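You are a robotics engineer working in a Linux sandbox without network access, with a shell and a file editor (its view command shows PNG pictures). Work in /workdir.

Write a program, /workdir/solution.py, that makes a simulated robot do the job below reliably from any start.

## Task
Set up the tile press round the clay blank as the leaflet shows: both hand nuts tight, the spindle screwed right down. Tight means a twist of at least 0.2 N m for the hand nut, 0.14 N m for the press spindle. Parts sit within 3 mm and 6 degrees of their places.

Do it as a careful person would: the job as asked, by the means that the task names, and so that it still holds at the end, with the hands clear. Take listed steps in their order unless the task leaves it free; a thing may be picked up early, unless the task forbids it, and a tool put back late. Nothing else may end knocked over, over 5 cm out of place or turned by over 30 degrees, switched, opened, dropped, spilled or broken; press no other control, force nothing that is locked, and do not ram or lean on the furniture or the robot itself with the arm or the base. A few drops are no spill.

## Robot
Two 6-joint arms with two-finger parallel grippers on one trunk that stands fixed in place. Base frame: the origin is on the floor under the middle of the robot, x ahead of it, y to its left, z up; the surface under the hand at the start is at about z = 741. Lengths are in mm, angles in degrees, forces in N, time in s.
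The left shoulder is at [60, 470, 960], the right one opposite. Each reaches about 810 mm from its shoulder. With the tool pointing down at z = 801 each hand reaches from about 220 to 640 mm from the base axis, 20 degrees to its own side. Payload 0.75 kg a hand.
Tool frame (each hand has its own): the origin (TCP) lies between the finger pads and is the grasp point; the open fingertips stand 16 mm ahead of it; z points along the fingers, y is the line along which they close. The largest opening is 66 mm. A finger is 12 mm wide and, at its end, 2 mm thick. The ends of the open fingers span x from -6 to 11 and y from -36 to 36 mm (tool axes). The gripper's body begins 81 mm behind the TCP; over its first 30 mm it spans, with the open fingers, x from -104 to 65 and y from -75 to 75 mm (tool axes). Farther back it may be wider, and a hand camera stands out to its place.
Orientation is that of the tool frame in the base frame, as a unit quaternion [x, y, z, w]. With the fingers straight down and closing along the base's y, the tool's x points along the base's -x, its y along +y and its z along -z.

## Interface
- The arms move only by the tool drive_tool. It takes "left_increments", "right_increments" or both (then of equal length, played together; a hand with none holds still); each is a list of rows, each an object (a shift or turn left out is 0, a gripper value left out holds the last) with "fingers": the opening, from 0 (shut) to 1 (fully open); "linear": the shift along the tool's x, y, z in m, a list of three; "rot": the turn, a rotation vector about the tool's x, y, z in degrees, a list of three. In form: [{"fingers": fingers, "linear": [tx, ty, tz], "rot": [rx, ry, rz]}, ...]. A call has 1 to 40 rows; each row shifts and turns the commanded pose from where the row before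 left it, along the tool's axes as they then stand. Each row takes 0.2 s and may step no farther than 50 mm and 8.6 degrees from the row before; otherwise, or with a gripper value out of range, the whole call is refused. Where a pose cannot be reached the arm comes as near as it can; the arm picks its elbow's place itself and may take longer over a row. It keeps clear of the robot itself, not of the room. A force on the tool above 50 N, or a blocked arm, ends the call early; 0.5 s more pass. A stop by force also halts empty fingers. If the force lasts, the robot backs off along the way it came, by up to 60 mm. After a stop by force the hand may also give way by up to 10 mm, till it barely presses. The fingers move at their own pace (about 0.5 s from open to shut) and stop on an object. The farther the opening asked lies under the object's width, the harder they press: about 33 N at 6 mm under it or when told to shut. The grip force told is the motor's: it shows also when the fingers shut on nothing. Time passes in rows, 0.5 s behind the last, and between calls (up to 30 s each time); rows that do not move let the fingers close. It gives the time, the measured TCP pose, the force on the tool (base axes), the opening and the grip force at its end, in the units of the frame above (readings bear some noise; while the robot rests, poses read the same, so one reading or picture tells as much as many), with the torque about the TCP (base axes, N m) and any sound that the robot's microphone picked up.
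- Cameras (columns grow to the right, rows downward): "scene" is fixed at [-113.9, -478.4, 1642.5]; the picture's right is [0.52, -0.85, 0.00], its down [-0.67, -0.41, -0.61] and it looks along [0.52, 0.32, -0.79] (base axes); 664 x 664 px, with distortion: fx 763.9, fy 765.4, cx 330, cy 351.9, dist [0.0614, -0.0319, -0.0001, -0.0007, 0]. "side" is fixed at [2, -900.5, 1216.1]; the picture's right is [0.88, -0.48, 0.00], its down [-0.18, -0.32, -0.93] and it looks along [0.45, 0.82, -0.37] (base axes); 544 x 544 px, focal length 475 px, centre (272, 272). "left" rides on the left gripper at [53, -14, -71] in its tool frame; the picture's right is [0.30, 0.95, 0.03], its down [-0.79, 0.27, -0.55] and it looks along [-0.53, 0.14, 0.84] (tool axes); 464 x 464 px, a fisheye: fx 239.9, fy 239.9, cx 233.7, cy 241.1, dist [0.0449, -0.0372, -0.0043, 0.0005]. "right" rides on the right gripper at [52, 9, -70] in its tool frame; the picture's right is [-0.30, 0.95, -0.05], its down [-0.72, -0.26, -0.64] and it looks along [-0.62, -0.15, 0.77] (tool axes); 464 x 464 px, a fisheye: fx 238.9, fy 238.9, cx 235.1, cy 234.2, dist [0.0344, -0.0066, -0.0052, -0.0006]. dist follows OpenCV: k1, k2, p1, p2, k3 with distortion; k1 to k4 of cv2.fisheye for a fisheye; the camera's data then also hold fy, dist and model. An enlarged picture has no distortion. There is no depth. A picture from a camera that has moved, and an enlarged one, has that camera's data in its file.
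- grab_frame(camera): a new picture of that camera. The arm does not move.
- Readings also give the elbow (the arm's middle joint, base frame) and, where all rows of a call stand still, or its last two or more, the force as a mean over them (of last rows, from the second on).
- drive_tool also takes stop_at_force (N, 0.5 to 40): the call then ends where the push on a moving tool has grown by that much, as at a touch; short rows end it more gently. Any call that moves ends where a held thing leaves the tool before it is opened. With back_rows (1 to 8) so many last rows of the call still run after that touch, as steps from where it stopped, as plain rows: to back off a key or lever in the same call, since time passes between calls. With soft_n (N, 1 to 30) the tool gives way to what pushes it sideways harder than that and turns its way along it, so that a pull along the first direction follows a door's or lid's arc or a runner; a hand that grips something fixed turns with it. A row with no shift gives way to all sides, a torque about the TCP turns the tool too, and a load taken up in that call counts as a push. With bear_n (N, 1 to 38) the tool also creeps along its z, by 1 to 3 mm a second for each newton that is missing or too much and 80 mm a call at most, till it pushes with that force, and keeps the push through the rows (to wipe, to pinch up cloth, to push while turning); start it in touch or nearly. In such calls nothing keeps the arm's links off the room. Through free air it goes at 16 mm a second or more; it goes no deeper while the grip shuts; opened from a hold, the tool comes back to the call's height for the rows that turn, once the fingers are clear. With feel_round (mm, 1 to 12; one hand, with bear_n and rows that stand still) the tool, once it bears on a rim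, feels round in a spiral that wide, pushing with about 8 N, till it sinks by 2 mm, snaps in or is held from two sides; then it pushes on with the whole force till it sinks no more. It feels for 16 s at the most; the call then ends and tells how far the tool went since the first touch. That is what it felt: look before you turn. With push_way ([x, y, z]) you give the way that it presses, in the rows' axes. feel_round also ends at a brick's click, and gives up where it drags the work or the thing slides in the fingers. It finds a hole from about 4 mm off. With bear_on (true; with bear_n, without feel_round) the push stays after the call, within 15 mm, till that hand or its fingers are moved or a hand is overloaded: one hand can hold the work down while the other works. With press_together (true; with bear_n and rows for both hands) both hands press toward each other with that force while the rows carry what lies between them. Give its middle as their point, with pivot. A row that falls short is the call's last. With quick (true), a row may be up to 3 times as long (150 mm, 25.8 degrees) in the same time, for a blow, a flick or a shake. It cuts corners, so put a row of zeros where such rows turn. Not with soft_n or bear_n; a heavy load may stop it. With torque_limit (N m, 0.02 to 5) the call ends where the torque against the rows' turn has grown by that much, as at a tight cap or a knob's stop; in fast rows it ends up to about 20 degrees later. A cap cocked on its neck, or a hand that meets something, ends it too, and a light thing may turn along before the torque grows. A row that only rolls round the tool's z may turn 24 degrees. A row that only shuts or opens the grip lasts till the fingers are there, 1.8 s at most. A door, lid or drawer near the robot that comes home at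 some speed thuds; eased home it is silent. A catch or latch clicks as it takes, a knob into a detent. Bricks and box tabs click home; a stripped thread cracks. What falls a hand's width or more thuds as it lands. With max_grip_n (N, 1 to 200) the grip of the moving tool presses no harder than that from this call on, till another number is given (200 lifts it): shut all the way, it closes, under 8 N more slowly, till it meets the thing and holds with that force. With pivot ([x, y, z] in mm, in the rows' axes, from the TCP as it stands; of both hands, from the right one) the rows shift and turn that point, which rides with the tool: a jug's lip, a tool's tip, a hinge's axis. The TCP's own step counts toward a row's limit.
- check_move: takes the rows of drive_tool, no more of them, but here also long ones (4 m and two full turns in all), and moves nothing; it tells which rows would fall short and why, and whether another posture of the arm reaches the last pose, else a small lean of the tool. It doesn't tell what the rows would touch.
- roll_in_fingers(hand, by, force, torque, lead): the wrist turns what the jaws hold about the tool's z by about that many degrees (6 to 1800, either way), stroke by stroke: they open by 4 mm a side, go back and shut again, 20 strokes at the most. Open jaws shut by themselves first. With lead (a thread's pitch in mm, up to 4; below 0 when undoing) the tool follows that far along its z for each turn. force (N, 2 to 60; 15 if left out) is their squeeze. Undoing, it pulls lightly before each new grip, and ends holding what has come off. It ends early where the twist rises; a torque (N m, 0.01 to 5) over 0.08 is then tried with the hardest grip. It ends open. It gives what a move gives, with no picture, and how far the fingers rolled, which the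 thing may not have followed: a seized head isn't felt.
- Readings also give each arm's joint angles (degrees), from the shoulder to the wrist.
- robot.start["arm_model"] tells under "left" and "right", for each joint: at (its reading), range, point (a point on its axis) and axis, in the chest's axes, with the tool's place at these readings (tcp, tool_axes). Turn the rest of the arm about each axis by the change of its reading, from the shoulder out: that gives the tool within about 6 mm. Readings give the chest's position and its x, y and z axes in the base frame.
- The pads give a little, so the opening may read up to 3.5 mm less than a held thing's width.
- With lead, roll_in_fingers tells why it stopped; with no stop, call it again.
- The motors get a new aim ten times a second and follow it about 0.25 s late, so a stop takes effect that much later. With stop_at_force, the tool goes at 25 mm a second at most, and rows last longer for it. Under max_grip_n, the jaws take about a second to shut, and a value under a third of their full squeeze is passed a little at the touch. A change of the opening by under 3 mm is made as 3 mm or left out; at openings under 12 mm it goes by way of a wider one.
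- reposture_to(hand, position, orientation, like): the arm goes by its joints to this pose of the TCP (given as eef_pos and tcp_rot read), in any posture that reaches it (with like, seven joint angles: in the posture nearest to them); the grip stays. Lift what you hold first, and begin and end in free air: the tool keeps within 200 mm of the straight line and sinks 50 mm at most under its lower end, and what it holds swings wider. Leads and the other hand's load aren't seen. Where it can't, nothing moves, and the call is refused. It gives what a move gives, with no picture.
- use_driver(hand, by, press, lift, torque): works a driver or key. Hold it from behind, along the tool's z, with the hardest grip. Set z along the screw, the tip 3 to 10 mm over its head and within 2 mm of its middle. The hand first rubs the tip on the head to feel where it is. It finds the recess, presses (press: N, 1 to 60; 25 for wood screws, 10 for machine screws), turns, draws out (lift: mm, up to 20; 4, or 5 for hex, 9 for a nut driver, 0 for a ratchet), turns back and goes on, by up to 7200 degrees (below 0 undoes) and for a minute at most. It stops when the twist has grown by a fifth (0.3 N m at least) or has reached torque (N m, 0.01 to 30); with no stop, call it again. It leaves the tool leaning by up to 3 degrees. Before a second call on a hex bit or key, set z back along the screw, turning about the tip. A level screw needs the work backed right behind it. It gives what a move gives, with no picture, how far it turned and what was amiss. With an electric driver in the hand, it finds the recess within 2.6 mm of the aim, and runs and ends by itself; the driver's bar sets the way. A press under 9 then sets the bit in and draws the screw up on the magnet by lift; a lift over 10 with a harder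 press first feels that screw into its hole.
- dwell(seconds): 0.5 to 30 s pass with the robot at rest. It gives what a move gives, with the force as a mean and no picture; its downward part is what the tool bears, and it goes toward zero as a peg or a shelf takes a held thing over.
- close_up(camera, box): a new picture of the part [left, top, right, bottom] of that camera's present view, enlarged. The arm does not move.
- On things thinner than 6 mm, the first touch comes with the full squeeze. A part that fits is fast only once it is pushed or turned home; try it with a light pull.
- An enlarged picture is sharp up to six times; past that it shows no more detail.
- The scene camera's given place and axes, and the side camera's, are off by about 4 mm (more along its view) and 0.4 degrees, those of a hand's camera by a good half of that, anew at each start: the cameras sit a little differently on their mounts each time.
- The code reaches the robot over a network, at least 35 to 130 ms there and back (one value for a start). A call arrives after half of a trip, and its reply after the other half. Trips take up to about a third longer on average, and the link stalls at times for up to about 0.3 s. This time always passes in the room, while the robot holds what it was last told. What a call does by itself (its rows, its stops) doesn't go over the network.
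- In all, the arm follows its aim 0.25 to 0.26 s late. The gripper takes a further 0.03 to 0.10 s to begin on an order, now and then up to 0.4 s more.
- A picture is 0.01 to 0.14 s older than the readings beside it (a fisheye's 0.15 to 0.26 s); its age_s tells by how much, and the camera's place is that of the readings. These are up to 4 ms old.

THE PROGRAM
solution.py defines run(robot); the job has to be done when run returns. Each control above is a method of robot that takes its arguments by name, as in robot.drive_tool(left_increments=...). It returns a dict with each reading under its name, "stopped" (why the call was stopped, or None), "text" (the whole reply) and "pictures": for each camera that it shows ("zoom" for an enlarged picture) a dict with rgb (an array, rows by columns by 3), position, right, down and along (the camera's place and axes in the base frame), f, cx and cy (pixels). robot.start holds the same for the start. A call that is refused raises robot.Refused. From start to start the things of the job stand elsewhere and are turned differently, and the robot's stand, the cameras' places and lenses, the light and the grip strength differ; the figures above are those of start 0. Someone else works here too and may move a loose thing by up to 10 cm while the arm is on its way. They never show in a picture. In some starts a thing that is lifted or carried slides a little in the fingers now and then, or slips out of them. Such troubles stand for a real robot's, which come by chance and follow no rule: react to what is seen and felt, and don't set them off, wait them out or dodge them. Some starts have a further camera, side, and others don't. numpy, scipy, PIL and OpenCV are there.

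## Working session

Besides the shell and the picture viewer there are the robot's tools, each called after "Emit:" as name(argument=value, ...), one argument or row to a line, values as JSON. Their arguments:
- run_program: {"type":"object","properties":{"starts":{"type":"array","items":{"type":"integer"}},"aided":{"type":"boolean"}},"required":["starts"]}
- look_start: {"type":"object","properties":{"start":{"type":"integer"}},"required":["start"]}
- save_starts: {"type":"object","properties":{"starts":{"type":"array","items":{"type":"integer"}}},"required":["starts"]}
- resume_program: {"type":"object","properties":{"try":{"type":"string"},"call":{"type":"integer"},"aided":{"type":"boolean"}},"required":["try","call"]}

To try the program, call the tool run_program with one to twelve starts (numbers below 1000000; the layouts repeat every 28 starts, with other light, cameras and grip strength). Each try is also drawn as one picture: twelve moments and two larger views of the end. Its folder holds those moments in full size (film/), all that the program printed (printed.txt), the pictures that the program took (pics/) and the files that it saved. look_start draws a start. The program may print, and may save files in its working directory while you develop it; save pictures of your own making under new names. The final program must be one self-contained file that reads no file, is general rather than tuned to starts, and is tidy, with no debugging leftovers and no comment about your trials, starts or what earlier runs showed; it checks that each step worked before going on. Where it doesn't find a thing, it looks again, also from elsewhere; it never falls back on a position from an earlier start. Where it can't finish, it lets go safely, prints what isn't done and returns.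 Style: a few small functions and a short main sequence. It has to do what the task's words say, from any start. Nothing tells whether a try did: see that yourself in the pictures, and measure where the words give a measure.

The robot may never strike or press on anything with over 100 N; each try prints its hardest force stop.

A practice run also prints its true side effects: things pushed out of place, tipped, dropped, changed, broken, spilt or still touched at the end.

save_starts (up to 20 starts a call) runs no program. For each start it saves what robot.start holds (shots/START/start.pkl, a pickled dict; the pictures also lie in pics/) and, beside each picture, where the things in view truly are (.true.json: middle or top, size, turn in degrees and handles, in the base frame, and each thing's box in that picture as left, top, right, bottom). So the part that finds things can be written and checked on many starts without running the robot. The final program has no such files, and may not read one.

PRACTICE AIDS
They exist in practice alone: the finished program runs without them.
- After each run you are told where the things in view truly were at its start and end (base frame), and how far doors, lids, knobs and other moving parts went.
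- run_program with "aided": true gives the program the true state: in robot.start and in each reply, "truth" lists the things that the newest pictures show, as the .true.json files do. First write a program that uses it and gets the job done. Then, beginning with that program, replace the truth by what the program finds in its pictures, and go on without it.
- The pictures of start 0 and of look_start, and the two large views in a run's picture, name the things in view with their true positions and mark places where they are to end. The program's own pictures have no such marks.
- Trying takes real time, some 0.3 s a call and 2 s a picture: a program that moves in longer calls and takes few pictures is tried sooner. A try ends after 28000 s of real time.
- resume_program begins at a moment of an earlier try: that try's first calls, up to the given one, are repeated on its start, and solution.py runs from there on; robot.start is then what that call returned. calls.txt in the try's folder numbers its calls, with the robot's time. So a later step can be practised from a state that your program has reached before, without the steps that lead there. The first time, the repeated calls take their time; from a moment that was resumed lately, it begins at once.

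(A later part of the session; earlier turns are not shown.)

```bash
cd /workdir && wc -l src/*.py dev/*.py && cat dev/build.sh
```

```text
   72 src/10_geometry.py
  107 src/20_shapes.py
  142 src/30_view.py
  198 src/40_arm.py
   80 src/45_parts.py
  102 src/50_calibrate.py
  138 src/60_detect.py
  131 src/70_bench.py
   36 src/75_plan.py
   80 dev/exp_common.py
   36 dev/hooks.py
   15 dev/maps.py
   38 dev/models.py
   11 dev/mont.py
   32 dev/off.py
   13 dev/plot.py
   16 dev/t_cal.py
   25 dev/t_det.py
   19 dev/tab.py
   25 dev/x_drag.py
   25 dev/x_fric.py
   20 dev/x_survey.py
 1361 total
#!/bin/bash
cd /workdir; cat src/*.py "$@" > solution.py; python3 -c "import ast;ast.parse(open('solution.py').read())"
```

```bash
cd /workdir && cat src/10_geometry.py src/20_shapes.py src/30_view.py
```

```text
from itertools import product, repeat

import cv2
import numpy as np
from scipy.spatial import ConvexHull
from scipy.spatial.distance import cdist
from scipy.spatial.transform import Rotation

inv, norm = np.linalg.inv, np.linalg.norm
X, Y, Z = np.eye(3)
DEBUG = {}  #DEV


# ---------------------------------------------------------------- poses (4 x 4; mm and degrees)

def pose(place=(0, 0, 0), axes=np.eye(3)):
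    result = np.eye(4)
    result[:3, :3], result[:3, 3] = axes, place
    return result


def turn(vector):
    return cv2.Rodrigues(np.radians(np.asarray(vector, float)))[0]


def turn_vector(axes):
    return Rotation.from_matrix(axes[:3, :3]).as_rotvec(degrees=True)


def shift(x=0.0, y=0.0, z=0.0):
    return pose((x, y, z))


def spin(angle, axis=Z):
    return pose(axes=turn(axis * angle))


def apply(frame, points):
    return np.asarray(points) @ frame[:3, :3].T + frame[:3, 3]


def nudged(frame, step):
    """The frame shifted by step[:3] and turned about its own origin by step[3:6]."""
    return pose(frame[:3, 3] + step[:3], turn(step[3:6]) @ frame[:3, :3])


def gap(goal, frame):
    """The step that nudges the frame onto the goal."""
    return np.r_[goal[:3, 3] - frame[:3, 3], turn_vector(goal[:3, :3] @ frame[:3, :3].T)]


def between(start, goal, share):
    return nudged(start, gap(goal, start) * share)


def heading(vector):
    return np.degrees(np.arctan2(vector[1], vector[0]))


def tilt(frame):
    return np.degrees(np.arccos(np.clip(frame[2, 2], -1, 1)))


def unit(vectors):
    return vectors / (norm(vectors, axis=-1, keepdims=True) + 1e-12)
LOGFILE = []  #DEV
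def log(*words):  #DEV
    np.set_printoptions(suppress=True, linewidth=200, precision=2)  #DEV
    words = [round(float(w), 2) if isinstance(w, (float, np.floating)) else w for w in words]  #DEV
    print(int(DEBUG["t"]()) if "t" in DEBUG else "", *words, file=LOGFILE[0] if LOGFILE else None, flush=True)  #DEV
def snap(tag, view, *groups):  #DEV
    DEBUG.get("snap", lambda *a: None)(tag, view, *groups)  #DEV


# ---------------------------------------------------------------- shapes

BEVEL = 0.3


def ring(radius, x=0.0, corners=32):
    angles = (np.arange(corners) + 0.5) * 2 * np.pi / corners
    return np.c_[x + radius * np.cos(angles), radius * np.sin(angles)]


def rect(length, width, x=0.0, y=0.0):
    return np.array([[1, 1], [-1, 1], [-1, -1], [1, -1]]) * [length / 2, width / 2] + [x, y]


def box(xs, ys, zs):
    return np.array([[x, y, z] for x in xs for y in ys for z in zs], float)


def at_height(outline, z):
    return np.c_[outline, np.full(len(outline), float(z))]


def hull(points):
    """A convex solid, as rows of outward normal and offset."""
    return np.unique(ConvexHull(points).equations.round(4), axis=0)


def prism(outline, low, high):
    outline = outline[::2] if len(outline) > 16 else outline
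    return np.r_[at_height(outline, low), at_height(outline, high)]


def skin(corners, spacing):
    """Points spread over the surface of the convex solid with these corners."""
    shares = np.array([[a, b, 24 - a - b] for a in range(25) for b in range(25 - a)]) / 24
    points = (shares @ corners[ConvexHull(corners).simplices]).reshape(-1, 3)
    return np.r_[corners, points[np.unique((points / spacing).round(), axis=0, return_index=True)[1]]]


def placed(solids, frame):
    back = inv(frame)
    return [planes @ back for planes in solids]


def distance(points, solids):
    """Roughly how far each point is outside the nearest solid."""
    return np.min([(points @ s[:, :3].T + s[:, 3]).max(1) for s in solids] + [np.full(len(points), 1e3)], 0)


def hidden(points, eye, solids, inset=0.4):
    """Which points the solids hide from the eye."""
    result = np.zeros(len(points), bool)
    for planes in solids:
        near = points @ planes[:, :3].T + planes[:, 3] + inset
        far = planes[:, :3] @ eye + planes[:, 3] + inset
        cross = near / (near - far + 1e-9)
        enter = np.where(near > 0, np.where(far > 0, 2, cross), 0).max(1)
        leave = np.where((near <= 0) & (far > 0), cross, 1).min(1)
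        result |= enter < leave
    return result


def edge_samples(start, end, face_a, face_b, smooth=False, weight=1.0):
    """Points on an edge: place, direction, both faces' normals, whether it's on a curved wall, weight."""
    length = norm(end - start)
    count = max(1, int(round(min(length / 2, 2.5 * np.sqrt(length)))))
    points = start + np.outer((np.arange(count) + 0.5) / count, end - start)
    return np.c_[points, np.tile(np.r_[(end - start) / length, face_a, face_b, smooth, weight], (count, 1))]


def prism_edges(outline, low, high):
    foot, top = at_height(outline, low + BEVEL), at_height(outline, high - BEVEL)
    walls = unit(np.cross(top - np.roll(top, 1, 0), Z))
    for i, wall in enumerate(walls):
        yield edge_samples(top[i - 1], top[i], Z, wall)
        yield edge_samples(foot[i - 1], foot[i], -Z, wall, weight=0.6)
        yield edge_samples(foot[i - 1], top[i - 1], walls[i - 1], wall, smooth=len(outline) > 8)


def mark_edges(outline, z):
    points = at_height(outline, z)
    return [edge_samples(points[i - 1], points[i], Z, Z) for i in range(len(points))]


class Shape:
    """Upright prisms (outline, low, high) with marks (outline, height) such as holes on their tops.
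    Where a prism is hollow or not convex, walls gives the convex prisms that stand in for them all."""

    def __init__(self, scale, prisms, marks=(), walls=None):
        prisms, marks, walls = ([[scale * term for term in item] for item in items] for items in (prisms, marks, walls or prisms))
        self.edges = np.vstack([e for p in prisms for e in prism_edges(*p)] + [e for m in marks for e in mark_edges(*m)])
        self.pieces = [prism(*wall) for wall in walls]
        self.solids = [hull(piece) for piece in self.pieces]
        self.points = np.vstack([skin(piece, 10) for piece in self.pieces])
        self.middle = Z * self.points[:, 2].max() / 2

    def visible(self, frame, eye, blockers=()):
        """Places, directions and weights of the edge points that the eye sees."""
        local = apply(inv(frame), eye)
        sight = unit(local - self.edges[:, :3])
        front_a, front_b = (sight * self.edges[:, 6:9]).sum(1) > 0, (sight * self.edges[:, 9:12]).sum(1) > 0
        edges = self.edges[np.where(self.edges[:, 12] > 0, front_a != front_b, front_a | front_b)]
        edges = edges[~hidden(edges[:, :3], local, self.solids)]
        edges = edges[~hidden(apply(frame, edges[:, :3]), eye, blockers)]
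        return apply(frame, edges[:, :3]), edges[:, 3:6] @ frame[:3, :3].T, edges[:, 13]


# ---------------------------------------------------------------- pictures

def camera_pose(picture):
    axes = np.array([picture["right"], picture["down"], picture["along"]]).T
    return pose(picture["position"], Rotation.from_matrix(axes).as_matrix())


class View:
    """A picture from a hand's camera, with the state of the arm that took it."""

    def __init__(self, arm, picture):
        self.arm, self.joints, self.opening = arm, arm.joints(), float(arm.value("opening"))
        self.frame = arm.tool() @ arm.mount
        self.rgb, self.size = picture["rgb"], len(picture["rgb"])
        self.focal = np.array([picture["f"], picture.get("fy", picture["f"])])
        self.centre = np.array([picture["cx"], picture["cy"]])
        self.fisheye = picture["dist"] if picture.get("model") == "fisheye" else None
        self.slopes = {}

    @property
    def eye(self):
        return self.frame[:3, 3]

    @property
    def tool(self):
        return self.frame @ inv(self.arm.mount)

    def fingers(self):
        return [s for side in JAWS for s in placed(JAWS[side], self.tool @ shift(y=side * self.opening / 2))]

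    def project(self, points):
        local = (np.atleast_2d(points) - self.eye) @ self.frame[:3, :3]
        gain = 1 / np.maximum(local[..., 2], 1e-3)
        if self.fisheye is not None:
            off = np.hypot(local[..., 0], local[..., 1]) + 1e-9
            angle = np.arctan2(off, local[..., 2])
            gain = angle * np.polyval([*self.fisheye[::-1], 1], np.minimum(angle, 1.2) ** 2) / off
        return local[..., :2] * gain[..., None] * self.focal + self.centre - 0.5

    def contains(self, pixels, border=3):
        inside = np.all((pixels > border) & (pixels < self.size - 1 - border), -1)
        return inside if self.fisheye is None else inside & (norm(pixels - self.centre, axis=-1) < 0.52 * self.size)

    def pixels_per_mm(self, point):
        return self.focal[0] / norm(point - self.eye)

    def open_area(self):
        """The pixels that the fingers leave free."""
        mask = np.ones((self.size, self.size), np.uint8)
        for piece in self.arm.hand(self.opening)[:4]:
            points = apply(self.tool, np.linspace(piece[:, None], piece, 7).reshape(-1, 3))
            cv2.fillConvexPoly(mask, cv2.convexHull(np.clip(self.project(points), -9999, 9999).astype(np.int32)), 0)
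        return cv2.erode(mask, np.ones((11, 11)))

    def colours(self, grid):
        """The colours at a grid of points, and which of them are in sight."""
        pixels = self.project(grid).astype(np.float32)
        seen = self.contains(pixels) & (cv2.remap(self.open_area(), pixels, None, cv2.INTER_NEAREST) > 0)
        return cv2.remap(self.rgb, pixels, None, cv2.INTER_CUBIC), seen & (pixels[..., 1] < 0.8 * self.size)

    def slope(self, blur):
        """Colour gradients along columns and rows, in units of the picture's grain."""
        if blur not in self.slopes:
            image = np.log(cv2.GaussianBlur(self.rgb.astype(np.float32), (0, 0), blur) + 40)
            pair = [cv2.Sobel(image, cv2.CV_32F, *way) / 8 for way in ((1, 0), (0, 1))]
            grain = 1.5 * np.median(norm(pair[0][::3, ::3], axis=2)) + 0.004 / blur
            self.slopes[blur] = [part / grain for part in pair]
        return self.slopes[blur]

    def contrast(self, pixels, normals, blur):
        """Edge strength across the normals at rows of pixels."""
        grid = pixels.astype(np.float32)
        across, down = (cv2.remap(part, grid, None, cv2.INTER_LINEAR) for part in self.slope(blur))
        a, b = normals[:, :1, None].astype(np.float32), normals[:, 1:, None].astype(np.float32)
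        crossing, along = norm(across * a + down * b, axis=2), norm(down * a - across * b, axis=2)
        return np.maximum(crossing - 1.2 * along, 0)

    def outline(self, shape, frame, blockers):
        """Visible edge points of a shape: places, pixels, normals in the picture and weights."""
        points, ways, weights = shape.visible(frame, self.eye, [*blockers, *self.fingers()])
        pixels = self.project(points)
        normals = unit(self.project(points + 0.2 * ways) - pixels)[:, ::-1] * [1, -1]
        keep = self.contains(pixels)
        return points[keep], pixels[keep], normals[keep], weights[keep]


def edge_offsets(view, pixels, normals, reach):
    """For each outline point the way to the likeliest edge along its normal, and that edge's clearness."""
    blur = 1.0 if reach < 8 else 1.6
    steps = np.arange(-np.ceil(reach) - 1, np.ceil(reach) + 2)
    profile = view.contrast(pixels[:, None] + steps[:, None] * normals[:, None], normals, blur)
    before, middle, after = profile[:, :-2], profile[:, 1:-1], profile[:, 2:]
    clear = np.where((middle >= before) & (middle > after), middle ** 2 / (middle ** 2 + 6), 0)
    best = np.arange(len(pixels)), np.argmax(clear * np.exp(-1.5 * (steps[1:-1] / reach) ** 2), 1)
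    peak = 0.5 * (after - before)[best] / np.maximum((2 * middle - before - after)[best], 1e-6)
    return steps[1:-1][best[1]] + np.clip(peak, -0.5, 0.5), clear[best]


def edge_equations(view, shape, frame, blockers, pivot, reach):
    """Normal equations for the nudge about the pivot that lays the shape on the picture's edges."""
    points, pixels, normals, weights = view.outline(shape, frame, blockers)
    if len(points) < 8:
        return np.zeros((6, 6)), np.zeros(6), np.zeros(2)
    offsets, clear = edge_offsets(view, pixels, normals, reach)
    rates = np.stack([((view.project(points + 0.1 * way) - pixels) * normals).sum(1) * 10 for way in (X, Y, Z)], 1)
    rates = np.c_[rates, np.radians(np.cross(points - pivot, rates))]
    trust = weights * clear / (1 + (offsets / (0.35 * reach)) ** 2) ** 2
    weighted = rates.T * trust / (0.5 * reach) ** 2
    return weighted @ rates, weighted @ offsets, np.array([(weights * clear * (abs(offsets) < 2)).sum(), weights.sum()])


def fit(views, members, frame, slack, reach, blockers=(), axes=np.eye(3)):
    """Fits a rigid group of (shape, pose in the group) to the views. Gives its pose and the share of edges found.
    Slack tells how far it may shift along and turn about the axes, reach how far off its edges are sought."""
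    basis = np.kron(np.eye(2), axes)
    start, stiffness = frame, basis / np.square(slack, dtype=float) @ basis.T
    widest = np.clip(reach * views[0].pixels_per_mm(frame[:3, 3]), 4, 40)
    for band in np.r_[np.geomspace(widest, 3, 2 + int(1.5 * np.log(widest))), 3]:
        solids = [placed(shape.solids, frame @ local) for shape, local in members]
        terms = [edge_equations(view, shape, frame @ local, sum(solids[:i] + solids[i + 1:], list(blockers)),
                                frame[:3, 3], band) for view in views for i, (shape, local) in enumerate(members)]
        matrix, vector, (found, total) = (sum(term) for term in zip(*terms))
        frame = nudged(frame, np.linalg.solve(matrix + stiffness, vector + stiffness @ gap(start, frame)))
    return frame, found / (total + 10)


def edges_met(view, shape, frame, shifts, blockers):
    """For each shift of the shape, the share of its outline that lies on edges of the picture."""
    points, _, normals, weights = (values[::len(values) // 120 + 1] for values in view.outline(shape, frame, blockers))
    if len(points) < 8:
        return np.zeros(len(shifts))
    contrast = view.contrast(view.project(points[:, None] + shifts), normals, 1.6)
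    return weights @ (contrast ** 2 / (contrast ** 2 + 20)) / (weights.sum() + 10)


def slide(views, shape, frames, shifts, blockers=()):
    """Of these poses, each tried with all these shifts, the one at which the shape meets the most edges."""
    scores = np.array([sum(edges_met(view, shape, frame, shifts, blockers) for view in views) for frame in frames])
    k, i = np.unravel_index(scores.argmax(), scores.shape)
    return pose(shifts[i]) @ frames[k]
```

```bash
cd /workdir && cat src/40_arm.py src/45_parts.py
```

```text
# ---------------------------------------------------------------- arms

UPPER_ARM, FOREARM, HAND = np.array([59.55, 0, 300]), 300.0, 199.7
LOW_STOP = np.array([-175, -104, 22, -175, 8, -175]) + 2.0
HIGH_STOP = np.array([175, 70, 178, 175, 126, 175]) - 2.0
DOWN = spin(180, Y)
TIP = shift(4.4, 0, 16.3)
WIDE_OPEN = 66.0
FINGER = np.r_[box((-0.4, 9.2), (0, 1.8), [16.4]), box((-19.6, 19.6), (5.4, 22), [-38])]
JAW = [FINGER, box((-24, 25), (6, 23), (-38, -81))]
JAWS = {side: [hull(piece * [1, side, 1]) for piece in JAW] for side in (1, -1)}
PALM = [np.r_[box((-19, 19), (-75, 75), (-81, -105)), box((-33, 33), (-75, 75), (-92, -100))],
        box((-35, 28), (-30, 30), (-100, -225)), box((-108, -35), (-26, 26), (-96, -145))]


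def forward(joints):
    """The tool's pose, from the shoulder."""
    upper = turn(Z * joints[0]) @ turn(Y * joints[1])
    lower = upper @ turn(Y * joints[2])
    axes = lower @ turn(Z * joints[3]) @ turn(Y * joints[4]) @ turn(Z * joints[5])
    return pose(upper @ UPPER_ARM + lower[:, 2] * FOREARM + axes[:, 2] * HAND, axes)


def backward(frames):
    """The joint angles for tool poses given from the shoulder, whatever their stops."""
    wrist, upper = frames[..., :3, 3] - frames[..., :3, 2] * HAND, norm(UPPER_ARM)
    span = np.clip(norm(wrist, axis=-1), 10, upper + FOREARM - 1e-3)
    crank, waist = np.arctan2(UPPER_ARM[0], UPPER_ARM[2]), np.arctan2(wrist[..., 1], wrist[..., 0])
    lift = np.arccos(unit(wrist)[..., 2]) - np.arccos((upper ** 2 + span ** 2 - FOREARM ** 2) / (2 * upper * span))
    bend = np.arccos((span ** 2 - upper ** 2 - FOREARM ** 2) / (2 * upper * FOREARM))
    axes = Rotation.from_euler("YZ", -np.stack([lift + bend, waist], -1)).as_matrix() @ frames[..., :3, :3]
    return np.degrees(np.stack([waist, lift - crank, bend + crank, np.arctan2(axes[..., 1, 2], axes[..., 0, 2]),
                                np.arccos(np.clip(axes[..., 2, 2], -1, 1)),
                                np.arctan2(axes[..., 2, 1], -axes[..., 2, 0])], -1))


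def rows_between(start, goal):
    """Rows of drive_tool that lead from one commanded pose to another."""
    step = gap(goal, start)
    count = int(max(norm(step[:3]) / 48, norm(step[3:]) / 8.4)) + 1
    frames = [between(start, goal, k / count) for k in range(count + 1)]
    moves = [inv(a) @ b for a, b in zip(frames, frames[1:])]
    return [{"linear": (move[:3, 3] / 1000).tolist(), "rot": turn_vector(move).tolist()} for move in moves]


def straight(start, goal, pace):
    """The poses on a straight way at so many mm a row."""
    count = int(max(norm(gap(goal, start)[:3]) / pace, norm(gap(goal, start)[3:]) / 6)) + 1
    return [between(start, goal, k / count) for k in range(1, count + 1)]


def drag(joints, ways):
    """By how much friction makes each joint's reading differ from its command, given the way it last went."""
    reach = norm(forward(joints)[:2, 3])
    return np.where(ways > 0, [-0.12, -0.4, -0.2, -0.1, -0.15, -0.12], [0.12, 0.0025 * reach, 0.3, 0.1, 0.15, 0.12])


class Trouble(Exception):
    """A step did not work."""


class Stopped(Trouble):
    """The robot ended a move early."""


class Arm:
    """One arm. Poses are true ones: the readings, corrected by trim (joints, shoulder's place, camera's turn)."""

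    def __init__(self, robot, side):
        self.robot, self.side, self.reply, self.rested = robot, side, robot.start, False
        self.sign = 1 if side == "left" else -1
        self.shoulder = np.add(robot.start["chest position"], robot.start["arm_model"][side]["point"][1])
        self.lens = robot.start["pictures"][side]
        self.aim = self.reading()
        self.bracket = inv(self.aim) @ camera_pose(self.lens)
        self.trim, self.bias, self.ways = np.zeros(12), np.zeros(6), np.ones(6)
        self.calibrated, self.load, self.hold = False, None, None

    @property
    def mount(self):
        """The camera's pose in the tool's frame."""
        return pose(axes=turn(self.trim[9:])) @ self.bracket

    def value(self, name):
        return np.array(self.reply[f"{self.side}_{name}"])

    def reading(self):
        return pose(self.value("eef_pos"), Rotation.from_quat(self.value("tcp_rot")).as_matrix())

    def joints(self, read=None):
        return backward(pose(-self.shoulder) @ (self.reading() if read is None else read))

    def tool(self, joints=None):
        joints = self.joints() if joints is None else joints
        return pose(self.shoulder + self.trim[6:9]) @ forward(joints + self.trim[:6])

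    def solve(self, frames):
        """The joint readings at which the tool has these poses."""
        return backward(pose(-self.shoulder - self.trim[6:9]) @ frames) - self.trim[:6]

    def leeway(self, frames):
        """How many degrees the joints stay off their stops at these poses."""
        joints = self.solve(frames)
        return np.minimum(joints + np.minimum(self.trim[:6], 0) - LOW_STOP, HIGH_STOP - joints).min(-1)

    def hand(self, opening):
        """The corners of the hand's convex pieces, in the tool's frame."""
        jaws = [(piece + Y * opening / 2) * [1, side, 1] for piece in JAW for side in (1, -1)]
        return jaws + PALM + [apply(self.mount, box((-9, 9), (-9, 9), (-17, -1)))]

    def hand_points(self, opening):
        return np.vstack([skin(piece, 6 if k < 2 else 11) for k, piece in enumerate(self.hand(opening))])

    def send(self, rows, aim, **options):
        """Plays rows that end at the commanded pose aim."""
        self.rested = False
        for first in range(0, len(rows), 40):
            self.reply = self.robot.drive_tool(**{f"{self.side}_increments": rows[first:first + 40]}, **options)
            if self.reply["stopped"]:
                self.aim = self.reading()
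                raise Stopped(f"the {self.side} arm was stopped: {self.reply['stopped']}")
        self.aim = aim

    def follow(self, frames, fine=False, **options):
        """Goes through these poses, commanding each joint ahead by its lag. A fine move starts from the present lag."""
        rows, aim, joints = [], self.aim, self.joints()
        bias = joints - self.joints(aim) - drag(joints, self.ways) if fine else self.bias
        for frame in frames:
            before, joints = joints, self.solve(self.within_reach(frame))
            self.ways = np.where(abs(joints - before) > 0.05, np.sign(joints - before), self.ways)
            ahead = pose(self.shoulder) @ forward(joints - bias - drag(joints, self.ways))
            rows, aim = rows + rows_between(aim, ahead), ahead
        self.send(rows, aim, **options)

    def within_reach(self, frame):
        """The pose, drawn towards the shoulder as far as the arm's length needs."""
        inward = unit((self.shoulder - apply(frame, -Z * HAND)) * [1, 1, 0])
        for step in range(0, 100, 2):
            if self.leeway(pose(inward * step) @ frame) > -1.5:
                return pose(inward * step) @ frame
        raise Trouble(f"the {self.side} arm cannot reach {frame[:3, 3].round()}")

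    def route(self, start, goal):
        """The poses on a way by the joints, one for each row."""
        ends = self.solve(start), self.solve(goal)
        frames = [self.tool(joints) for joints in np.linspace(*ends, 13)]
        rows = 12 * max(max(norm(gap(b, a)[:3]) / 36, norm(gap(b, a)[3:]) / 7.5) for a, b in zip(frames, frames[1:]))
        return [self.tool(joints) for joints in np.linspace(*ends, int(rows) + 2)]

    def go(self, frames):
        """A move through free air, from which the arm learns how its joints sag."""
        self.follow(frames)
        self.bias = np.clip(self.bias + 0.35 * (self.joints() - self.solve(self.within_reach(frames[-1]))), -1.5, 1.5)

    def line(self, goal, pace=15.0, **options):
        self.follow(straight(self.tool(), goal, pace), **options)

    def steer(self, goal, point, tolerance):
        """Brings a point of the tool over its place at the goal with the wrist alone, whose joints stick least."""
        for _ in range(7):
            tool, yaw = self.tool(), gap(goal, self.tool())[5]
            if norm((apply(goal, point) - apply(tool, point))[:2]) < tolerance and abs(yaw) < 0.6 * tolerance:
                return
            wrist = pose(apply(tool, -Z * HAND))
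            turned = spin(yaw) @ inv(wrist) @ tool
            lever = apply(turned, point)
            miss = (apply(inv(wrist) @ goal, point) - lever) * [1, 1, 0]
            self.follow([wrist @ pose(axes=turn(np.degrees(0.8 * np.cross(lever, miss) / (lever @ lever)))) @ turned], fine=True)

    def lower(self, goal, tolerance=1.0):
        """Comes down to a pose through free air, and takes up what friction and sag leave."""
        self.go(straight(self.tool(), shift(z=7) @ goal, 12))
        self.line(goal, 4, fine=True)
        if self.tool()[2, 3] > goal[2, 3] + 1:
            self.line(goal, fine=True)
        self.steer(goal, TIP[:3, 3], tolerance)

    def grip(self, opening, force=200):
        self.send([{"fingers": min(1.0, float(opening) / WIDE_OPEN)}], self.aim, max_grip_n=force)
        return float(self.value("opening"))

    def look(self, points=None):
        """A picture from the hand's camera: the whole of it, or the part round these points."""
        if not self.rested:
            self.reply, self.rested = self.robot.dwell(seconds=0.5), True
        if points is None:
            return View(self, self.robot.grab_frame(camera=self.side)["pictures"][self.side])
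        wide = View(self, self.lens)
        pixels = np.clip(wide.project(points), 0, wide.size)
        half = int(np.clip(np.ptp(pixels, axis=0).max() / 2 + 1, wide.size / 11, wide.size / 2))
        x, y = (int(c) for c in np.clip((pixels.min(0) + pixels.max(0)) / 2, half, wide.size - half))
        reply = self.robot.close_up(camera=self.side, box=[x - half, y - half, x + half, y + half])
        return View(self, reply["pictures"]["zoom"])

    def rest_pose(self):
        return self.tool(np.array([10.0 * self.sign, -30, 120, 0, 90, 0]))


# ---------------------------------------------------------------- the parts (sizes at a scale of 1)

HOLES, POSTS = (-37.7, 37.7), (-75.0, 75.0)
PLATE_TOP, POST_TOP, STUD_TOP, PIN_FOOT, PIN_LENGTH = 20.0, 95.0, 124.0, 8.0, 46.0
PINS_IN_HOLDER = box((-20, 20), [0], [4.5])
PETALS = [((ring(1, corners=12) * [7.3, 3.6] + [12, 0]) @ turn(Z * angle)[:2, :2], 13) for angle in range(0, 360, 45)]
LOBES = ring(1, corners=48) * (24.3 - 1.2 * np.cos((np.arange(48)[:, None] + 0.5) * np.pi / 3))
SHAFT = [(ring(3, corners=16), 0, 3), (ring(5.5, corners=24), 3, 44.2), (ring(9.8), 44.2, 47.5), (ring(6.7), 47.5, 64)]
SHAPES = {
    "base": ([(rect(200, 100), 0, PLATE_TOP)] + [(ring(9, x), PLATE_TOP, POST_TOP) for x in POSTS]
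             + [(ring(4, x, 16), POST_TOP, STUD_TOP) for x in POSTS], [(ring(4.3, x), PLATE_TOP) for x in HOLES]),
    "crossbar": ([(rect(190, 32), 0, 15.3), (ring(12), 15.3, 19)], [(ring(6.4), 19)] + [(ring(4.7, x), 15.3) for x in POSTS]),
    "punch": ([(rect(45.2, 45.2), 0, 9.6), (ring(11), 9.6, 28)],),
    "mould": ([(rect(100, 56), 0, 20)], [(rect(46.8, 46.8), 20)] + [(ring(4.65, x), 20) for x in HOLES],
              [(rect(27, 56, x), 0, 20) for x in (-36.5, 36.5)] + [(rect(46, 5, 0, y), 0, 20) for y in (-25.5, 25.5)]),
    "pin holder": ([(rect(80, 44), 0, 20)], [(ring(5.2, x), 20) for x in (-20, 20)]),
    "clay": ([(rect(43, 43), 0, 11)],),
    "spindle holder": ([(rect(70, 70), 0, 40)],),
    "die": ([(rect(100, 56), 0, 9), (rect(45, 45), 9, 13)], PETALS + [(ring(4.65, x), 9) for x in HOLES]),
    "spindle": (SHAFT + [(LOBES, 64, 79)], (), SHAFT + [(ring(24.5, corners=8), 64, 79)]),
    "nut": ([(ring(9), 0, 2.5), (ring(15, corners=8), 2.5, 16)], [(ring(4.35), 16)]),
    "pin": ([(ring(3.2, corners=16), 0, 1.2), (ring(4), 0.7, 45.3), (ring(3.2, corners=16), 44.8, PIN_LENGTH)],),
}
# Against the table's colour, as logarithms: brightness, red less green, green less blue; then their spreads.
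TEAL, WOOD = ((-0.75, -0.35, -0.1), (0.35, 0.15, 0.2)), ((-0.5, 0.19, 0.3), (0.3, 0.1, 0.2))
BLACK, STEEL = ((-1.4, 0, -0.04), (0.5, 0.12, 0.15)), ((-0.6, 0, -0.03), (0.35, 0.1, 0.12))
COLOURS = {"base": TEAL, "crossbar": TEAL, "pin holder": WOOD, "spindle holder": WOOD, "nut": BLACK, "spindle": BLACK,
           "punch": ((-1, 0.92, 0.1), (0.4, 0.28, 0.5)), "clay": ((-0.5, 0.42, 0.15), (0.3, 0.16, 0.25)), "pin": STEEL,
           "die": ((-0.05, 0.03, 0.07), (0.25, 0.08, 0.1)), "mould": ((-0.35, 0, -0.05), (0.25, 0.08, 0.12))}
# The ways in which a part may lie, as turns about its y axis; the usual one comes first.
RESTS = {"spindle": (73,), "spindle holder": (0, 90), "pin": (90,)}
# How many ways round its z axis a part looks the same.
FOLDS = {"clay": 4, "punch": 4, "spindle holder": 4, "nut": 8, "spindle": 8, "pin": 12}
# Where the fingertips take a part: offset along the tool's x, height, width, step between the ways round.
GRIPS = {"pin": [(0, 33, 8, 30)], "clay": [(0, 6.5, 43, 90)], "punch": [(0, 17, 22, 15)],
         "die": [(x, 4.5, 56, 180) for x in (0, -8)], "mould": [(x, 10, 56, 180) for x in (0, -8)],
         "base": [(0, 38, 18, 15)], "crossbar": [(0, 7, 32, 180)], "nut": [(3.5, 8.5, 27.7, 45)], "spindle": [(3.5, 70, 48, 45)]}
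SQUEEZE = {"clay": 4.0}


class Part:
    """A thing on the table. Once it is in the press, place is its pose in the base's frame."""

    def __init__(self, kind, scale, frame=None):
        self.kind, self.scale, self.frame, self.place = kind, scale, frame, None
        self.shape = Shape(scale, *SHAPES[kind])
        self.alone = [(self.shape, np.eye(4))]
        self.twins = [spin(angle) for angle in range(0, 360, 360 // FOLDS.get(kind, 2))]
        self.rests = [self.lying(spin(angle, Y)) for angle in RESTS.get(kind, (0,))]

    def lying(self, axes):
        """The pose with these axes that has the middle over the origin and the lowest point at height 0."""
        return shift(*-apply(axes, self.shape.middle)[:2], -apply(axes, self.shape.points)[:, 2].min()) @ axes

    @property
    def middle(self):
        return apply(self.frame, self.shape.middle)

    @property
    def points(self):
        return apply(self.frame, self.shape.points)

    @property
    def solids(self):
        return placed(self.shape.solids, self.frame)

    def grasps(self, arm):
        """The tool's poses, in the part's frame, in which the hand can take it, and the part's width in each."""
        frames, widths = [], []
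        for offset, height, width, step in GRIPS[self.kind]:
            hand = arm.hand_points(width * self.scale + 9)
            for x, yaw, lean in product(POSTS if self.kind == "base" else [0], range(0, 360, step), range(-180, 180, 5)):
                frame = pose(self.scale * np.array([x, 0, height])) @ spin(yaw) @ spin(lean, Y) @ DOWN @ shift(offset) @ inv(TIP)
                usable = any((rest @ twin @ frame)[2, 2] < -0.45 for rest in [np.eye(4)] + self.rests for twin in self.twins)
                if usable and distance(apply(frame, hand), self.shape.solids).min() > 3:
                    frames.append(frame)
                    widths.append(width * self.scale)
        return np.array(frames), np.array(widths)
```

```bash
cd /workdir && cat src/50_calibrate.py src/60_detect.py
```

```text
# ---------------------------------------------------------------- calibration

NOMINAL_TABLE = 741.0
FINGERTIPS = box((0, 10), (-40, 40), (-10, 20))
FINGER_EDGES = [((-0.43, -0.16, 16.07), (-22.46, 5.91, -46.05)), ((-0.43, -0.16, 16.07), (9.23, 0, 16.67)),
                ((9.23, 0, 16.67), (23.57, 8.07, -58.96)), ((8.94, 1.78, 16.76), (15.84, 15.89, -16.5))]


class OpenFingers:
    """The edges of the open fingers, to be fitted like a shape."""

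    def __init__(self, opening):
        self.solids = []
        self.edges = np.vstack([edge_samples(*((np.array(ends) + Y * opening / 2) * [1, side, 1]), Z, Z)
                                for ends in FINGER_EDGES for side in (1, -1)])

    def visible(self, frame, eye, blockers):
        return apply(frame, self.edges[:, :3]), self.edges[:, 3:6] @ frame[:3, :3].T, self.edges[:, 13]


def calibrate_camera(view):
    """Finds where the camera truly sits on its hand, from the fingers in its picture."""
    fingers, shifts = OpenFingers(view.opening), box(np.arange(-7, 7.1, 0.7), np.arange(-7, 7.1, 0.7), range(-10, 11))
    rough = slide([view], fingers, [view.tool], shifts @ view.tool[:3, :3].T)
    found, score = fit([view], [(fingers, np.eye(4))], rough, [2, 2, 2, 0.02, 0.02, 0.02], 1.5)
    if score > 0.4:
        view.arm.bracket = pose(gap(inv(found) @ view.frame, view.arm.mount)[:3]) @ view.arm.bracket
    return score > 0.4


def ground_grid(low, high, step, z):
    xs, ys = np.meshgrid(np.arange(low[0], high[0], step), np.arange(low[1], high[1], step), indexing="ij")
    return np.stack([xs, ys, np.full(xs.shape, float(z))], -1)


def landmarks(view):
    """Distinct spots on the table: where they seem to lie, their rays in the camera's axes and their looks."""
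    low = np.maximum(view.eye[:2] - 380, (180, -520))
    grid = ground_grid(low, np.minimum(view.eye[:2] + 380, (900, 700)), 1, NOMINAL_TABLE + 8)
    rgb, seen = view.colours(grid)
    grey = np.log(rgb.mean(2, dtype=np.float32) + 20)
    grey = np.clip(150 + 190 * np.arcsinh(4 * (grey - cv2.blur(grey, (71, 71)))) / 3, 0, 255).astype(np.uint8)
    seen = cv2.erode((seen & (unit(view.eye - grid)[..., 2] > 0.6)).astype(np.uint8), np.ones((13, 13)))
    spots, looks = cv2.SIFT_create(1200, contrastThreshold=0.025).detectAndCompute(grey, seen)
    places = at_height(np.reshape([spot.pt[::-1] for spot in spots], (-1, 2)) + low - 0.25, grid[0, 0, 2])
    return places, unit(places - view.eye) @ view.frame[:3, :3], np.array([spot.angle for spot in spots]), looks


def shared_rays(first, second):
    """The rays of the landmarks that two views share."""
    (places, rays, angles, looks), (other_places, other_rays, other_angles, other_looks) = first, second
    if min(len(places), len(other_places)) < 8:
        return np.zeros((0, 6))
    unlike = cdist(looks, other_looks)
    unlike[(cdist(places, other_places) > 120) | (np.cos(np.radians(angles[:, None] - other_angles)) < 0.9)] = 999
    ranked = np.sort(unlike, 1)
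    mine = np.flatnonzero((ranked[:, 0] < 0.85 * ranked[:, 1]) & (ranked[:, 0] < 330))
    theirs = unlike.argmin(1)[mine]
    if len(mine) < 8:
        return np.zeros((0, 6))
    agree = cv2.estimateAffine2D(places[mine, :2], other_places[theirs, :2], ransacReprojThreshold=7)[1].ravel() > 0
    return np.c_[rays[mine], other_rays[theirs]][agree & (agree.sum() >= 7)]


def ray_meetings(frames, pairs, rays):
    """By how much each pair of rays misses, and where they come nearest."""
    eyes = frames[pairs, :3, 3]
    a, b = (np.einsum("nij,nj->ni", frames[pairs[:, k], :3, :3], rays[:, 3 * k:3 * k + 3]) for k in (0, 1))
    normal, baseline = np.cross(a, b), eyes[:, 1] - eyes[:, 0]
    depth = (np.cross(baseline, b) * normal).sum(1) / (normal ** 2).sum(1)
    return (baseline * unit(normal)).sum(1), eyes[:, 0] + a * depth[:, None]


def calibrate_arms(arms, views):
    """Trims the joints' offsets till the views agree. Gives the table's rough height."""
    for view in views:
        view.frame = view.arm.tool(view.joints) @ view.arm.mount
    marks = [landmarks(view) for view in views]
    shared = {(i, j): shared_rays(marks[i], marks[j]) for i in range(len(views)) for j in range(i)
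              if norm(views[i].eye - views[j].eye) > 40}
    pairs, rays = np.array([pair for pair in shared for _ in shared[pair]]), np.vstack(list(shared.values()))
    if len(rays) < 60:
        raise Trouble("the cameras show too little to calibrate the arms by")

    def frames(trims):
        for arm, trim in zip(arms, trims.reshape(2, -1)):
            arm.trim = trim
        return np.array([view.arm.tool(view.joints) @ view.arm.mount for view in views])

    trims, stiffness = np.zeros(24), np.diag(1 / np.tile([2] * 6 + [2] * 3 + [0.25] * 3, 2) ** 2)
    for scale in (20, 10, 6, 4, 2, 1.5, 1, 1, 1):
        miss, places = ray_meetings(frames(trims), pairs, rays)
        rates = np.array([ray_meetings(frames(trims + step), pairs, rays)[0] - miss for step in np.eye(24) / 1e3]) * 1e3
        weighted = rates * 0.25 / (scale ** 2 + miss ** 2)
        trims = trims - np.linalg.solve(weighted @ rates.T + stiffness, weighted @ miss + stiffness @ trims)
    for view, frame in zip(views, frames(trims)):
        view.frame = frame
    DEBUG.update(miss=miss, pairs=pairs)  #DEV
    levels = NOMINAL_TABLE + np.arange(-16, 16.1, 0.5)
    return levels[np.exp(-((places[abs(miss) < 1.5, 2:] - levels) / 2.5) ** 2).sum(0).argmax()]


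# ---------------------------------------------------------------- finding things

CORNER, FAR_CORNER, CELL = np.array([140.0, -620.0]), np.array([860.0, 680.0]), 2.0
GROUND = ground_grid(CORNER, FAR_CORNER, CELL, 0)
FLAT_SLACK = (10, 10, 1.5, 0.3, 0.3, 10)


def cells(points):
    """The index into a map of the ground for each point."""
    index = ((points[..., :2] - CORNER) / CELL + 0.5).astype(np.int32)
    return np.clip(index[..., 0], 0, GROUND.shape[0] - 1), np.clip(index[..., 1], 0, GROUND.shape[1] - 1)


def footprint(points):
    corners = cv2.convexHull(np.stack(cells(points)[::-1], -1))
    return cv2.fillConvexPoly(np.zeros(GROUND.shape[:2], np.uint8), corners, 1) > 0


def grown(area, margin):
    disc = cv2.getStructuringElement(cv2.MORPH_ELLIPSE, (2 * int(margin / CELL) + 1,) * 2)
    return cv2.dilate(area.astype(np.float32), disc).astype(area.dtype)


def top_view(views, z):
    """The views joined into one from above, sharp at this height, in colours relative to the table's."""
    grid, total, weights = GROUND + Z * z, np.full(GROUND.shape, -5e-7), 1e-7
    for view in views:
        rgb, seen = view.colours(grid)
        colours, steep = np.log(rgb + np.float32(8)), unit(view.eye - grid)[..., 2]
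        below = colours[seen & (steep > 0.65) & (abs(grid[..., 0] - 450) < 200) & (abs(grid[..., 1] - 80) < 420)]
        if len(below) > 500:
            table = np.median(below[below[:, 2] >= np.median(below[:, 2])], 0)
            weight = (steep ** 12 * cv2.blur(np.float32(~grown(~seen, 10)), (7, 7)))[..., None]
            total, weights = total + (colours - table) * weight, weights + weight
    return np.float32(total / weights @ np.array([[1 / 3, 1, 0], [1 / 3, -1, 1], [1 / 3, 0, -1]]))


def edge_maps(top):
    """For eight directions of an edge, how clearly the top view shows one."""
    down, across = (cv2.Sobel(top, cv2.CV_32F, *way) / 8 for way in ((0, 1), (1, 0)))
    for angle in np.radians(np.arange(8, dtype=np.float32) * 22.5):
        c, s = np.cos(angle), np.sin(angle)
        strength = np.maximum(norm(across * c - down * s, axis=2) - norm(down * c + across * s, axis=2), 0)
        yield cv2.blur(cv2.dilate(strength ** 2 / (strength ** 2 + 0.025 ** 2), np.ones((3, 3))), (3, 3))


def pattern_mean(maps, offsets):
    """For each cell, the mean of the maps' values, each taken at its offset from that cell."""
    total = np.zeros(GROUND.shape[:2], np.float32)
    for values, offset in zip(maps, offsets):
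        total += np.roll(values, -np.round(offset[:2] / CELL).astype(int), (0, 1))
    return total / len(offsets)


def proposals(part, rest, views, table, allowed):
    """The poses at which the part, lying this way, best matches the top view, each with its match in colour."""
    level = np.median(part.shape.visible(rest, Z * 1e4)[0][:, 2])
    top, (colour, spread) = top_view(views, table + level), COLOURS[part.kind]
    edges, alike = list(edge_maps(top)), np.float32(np.exp(-0.5 * (((top - colour) / spread) ** 2).sum(2)))
    bulk = skin(max(part.shape.pieces, key=lambda piece: ConvexHull(piece).volume), 6)
    inner = apply(rest, 0.75 * bulk + 0.25 * bulk.mean(0))[::len(bulk) // 30 + 1]
    angles = np.arange(0, 360 / len(part.twins) if tilt(rest) < 1 else 360, min(10, 700 / np.ptp(part.shape.points)))
    scores, hues = [], []
    for angle in angles:
        points, ways, _ = part.shape.visible(spin(angle) @ rest, Z * 1e4)
        use = np.flatnonzero((abs(ways[:, 2]) < 0.7) & (abs(points[:, 2] - level) < 25))
        use = use[::len(use) // 90 + 1]
        outline = pattern_mean([edges[round(heading(way) / 22.5) % 8] for way in ways[use]], points[use])
        hues.append(pattern_mean(repeat(alike), apply(spin(angle), inner)))
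        scores.append(hues[-1] * outline ** 2 * allowed)
    scores = np.array(scores)
    for _ in range(4 if tilt(rest) < 1 else 12):
        k, *cell = np.unravel_index(scores.argmax(), scores.shape)
        yield pose(GROUND[tuple(cell)] + Z * table) @ spin(angles[k]) @ rest, hues[k][tuple(cell)]
        similar = np.cos(np.radians(angles - angles[k])) > (-2 if tilt(rest) < 1 else 0.9)
        scores[similar[:, None, None] & (norm(GROUND - GROUND[tuple(cell)], axis=2) < 16)] = 0


def facing(views, point, count=4):
    """The views that show this point best."""
    seen = [v for v in views if v.contains(v.project(point), 25)[0] and not hidden(point[None], v.eye, v.fingers(), -3)[0]]
    return sorted(seen, key=lambda view: norm(view.eye - point))[:count]


def settle_on_table(part, views, frame, reach, blockers=()):
    """The pose of a part that lies on the table within reach of this pose, and the share of its edges found."""
    centre, steps = pose(apply(frame, part.shape.middle)), np.linspace(-reach, reach, 19)
    turned = [centre @ spin(k * 120 / np.ptp(part.shape.points)) @ inv(centre) @ frame for k in range(-2, 3)]
    frame = slide(views, part.shape, turned, box(steps, steps, [0]), blockers)
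    return fit(views, part.alone, frame, FLAT_SLACK, 3, blockers)


def table_area(top):
    """Where the table is: within the long straight edges at which the darker floor ends."""
    area, slope = np.ones(GROUND.shape[:2], bool), np.stack(np.gradient(cv2.blur(top[..., 0], (3, 3))), -1)
    for inward in (0, 90):
        rises = []
        for angle in np.arange(inward - 20, inward + 20, 0.5):
            normal = turn(Z * angle)[:, 0]
            depth = np.int32((GROUND @ normal + 1200) / CELL)
            rise = np.bincount(depth.ravel(), (np.clip(slope @ normal[:2], -0.1, 0.1) * np.clip(2 * top[..., 0] + 2.2, 0, 1)).ravel())
            rises.append((rise.max(), depth > rise.argmax()))
        rise, inside = max(rises, key=lambda found: found[0])
        DEBUG[inward] = rise  #DEV
        area &= inside | (rise < 4)
    return area


def detect(part, rests, views, table, allowed, others=()):
    """The part's likeliest pose within the allowed area, and how sure it is."""
    blockers, best = [solid for other in others for solid in other.solids], (None, 0.0)
    for other in others:
        allowed = allowed & ~footprint(other.points)
    for rest in rests:
        for frame, hue in proposals(part, rest, views, table, allowed):
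            near = facing(views, apply(frame, part.shape.middle))
            if near:
                frame, score = settle_on_table(part, near, frame, 9, blockers)
                DEBUG.setdefault("cand", []).append((part.kind, frame, score, hue))  #DEV
                best = max(best, (frame, score * min(1.0, 2 * hue)), key=lambda found: found[1])
    return best


def measure_scale(parts, views):
    """The parts' true scale and the table's height, from where the parts seem to be in each view."""
    sights = []
    for part in parts:
        found = [(*fit([view], part.alone, part.frame, (20, 20, 20, 0.3, 0.3, 3), 8), view.eye) for view in views]
        found = sorted(found, key=lambda item: -item[1] / norm(item[2] - part.middle))[:6]
        sights.append([(eye, frame[:3, 3] - eye) for frame, _, eye in found])
    eyes, rays = np.moveaxis(sights, 2, 0)
    ratios = np.arange(0.9, 1.1, 0.001)
    places = eyes + ratios[:, None, None, None] * rays
    best = norm(places - np.median(places, 2, keepdims=True), axis=3).sum((1, 2)).argmin()
    DEBUG["scale"] = places[best][0], 0  #DEV
    return parts[0].scale * ratios[best], np.median(places[best, ..., 2])
```

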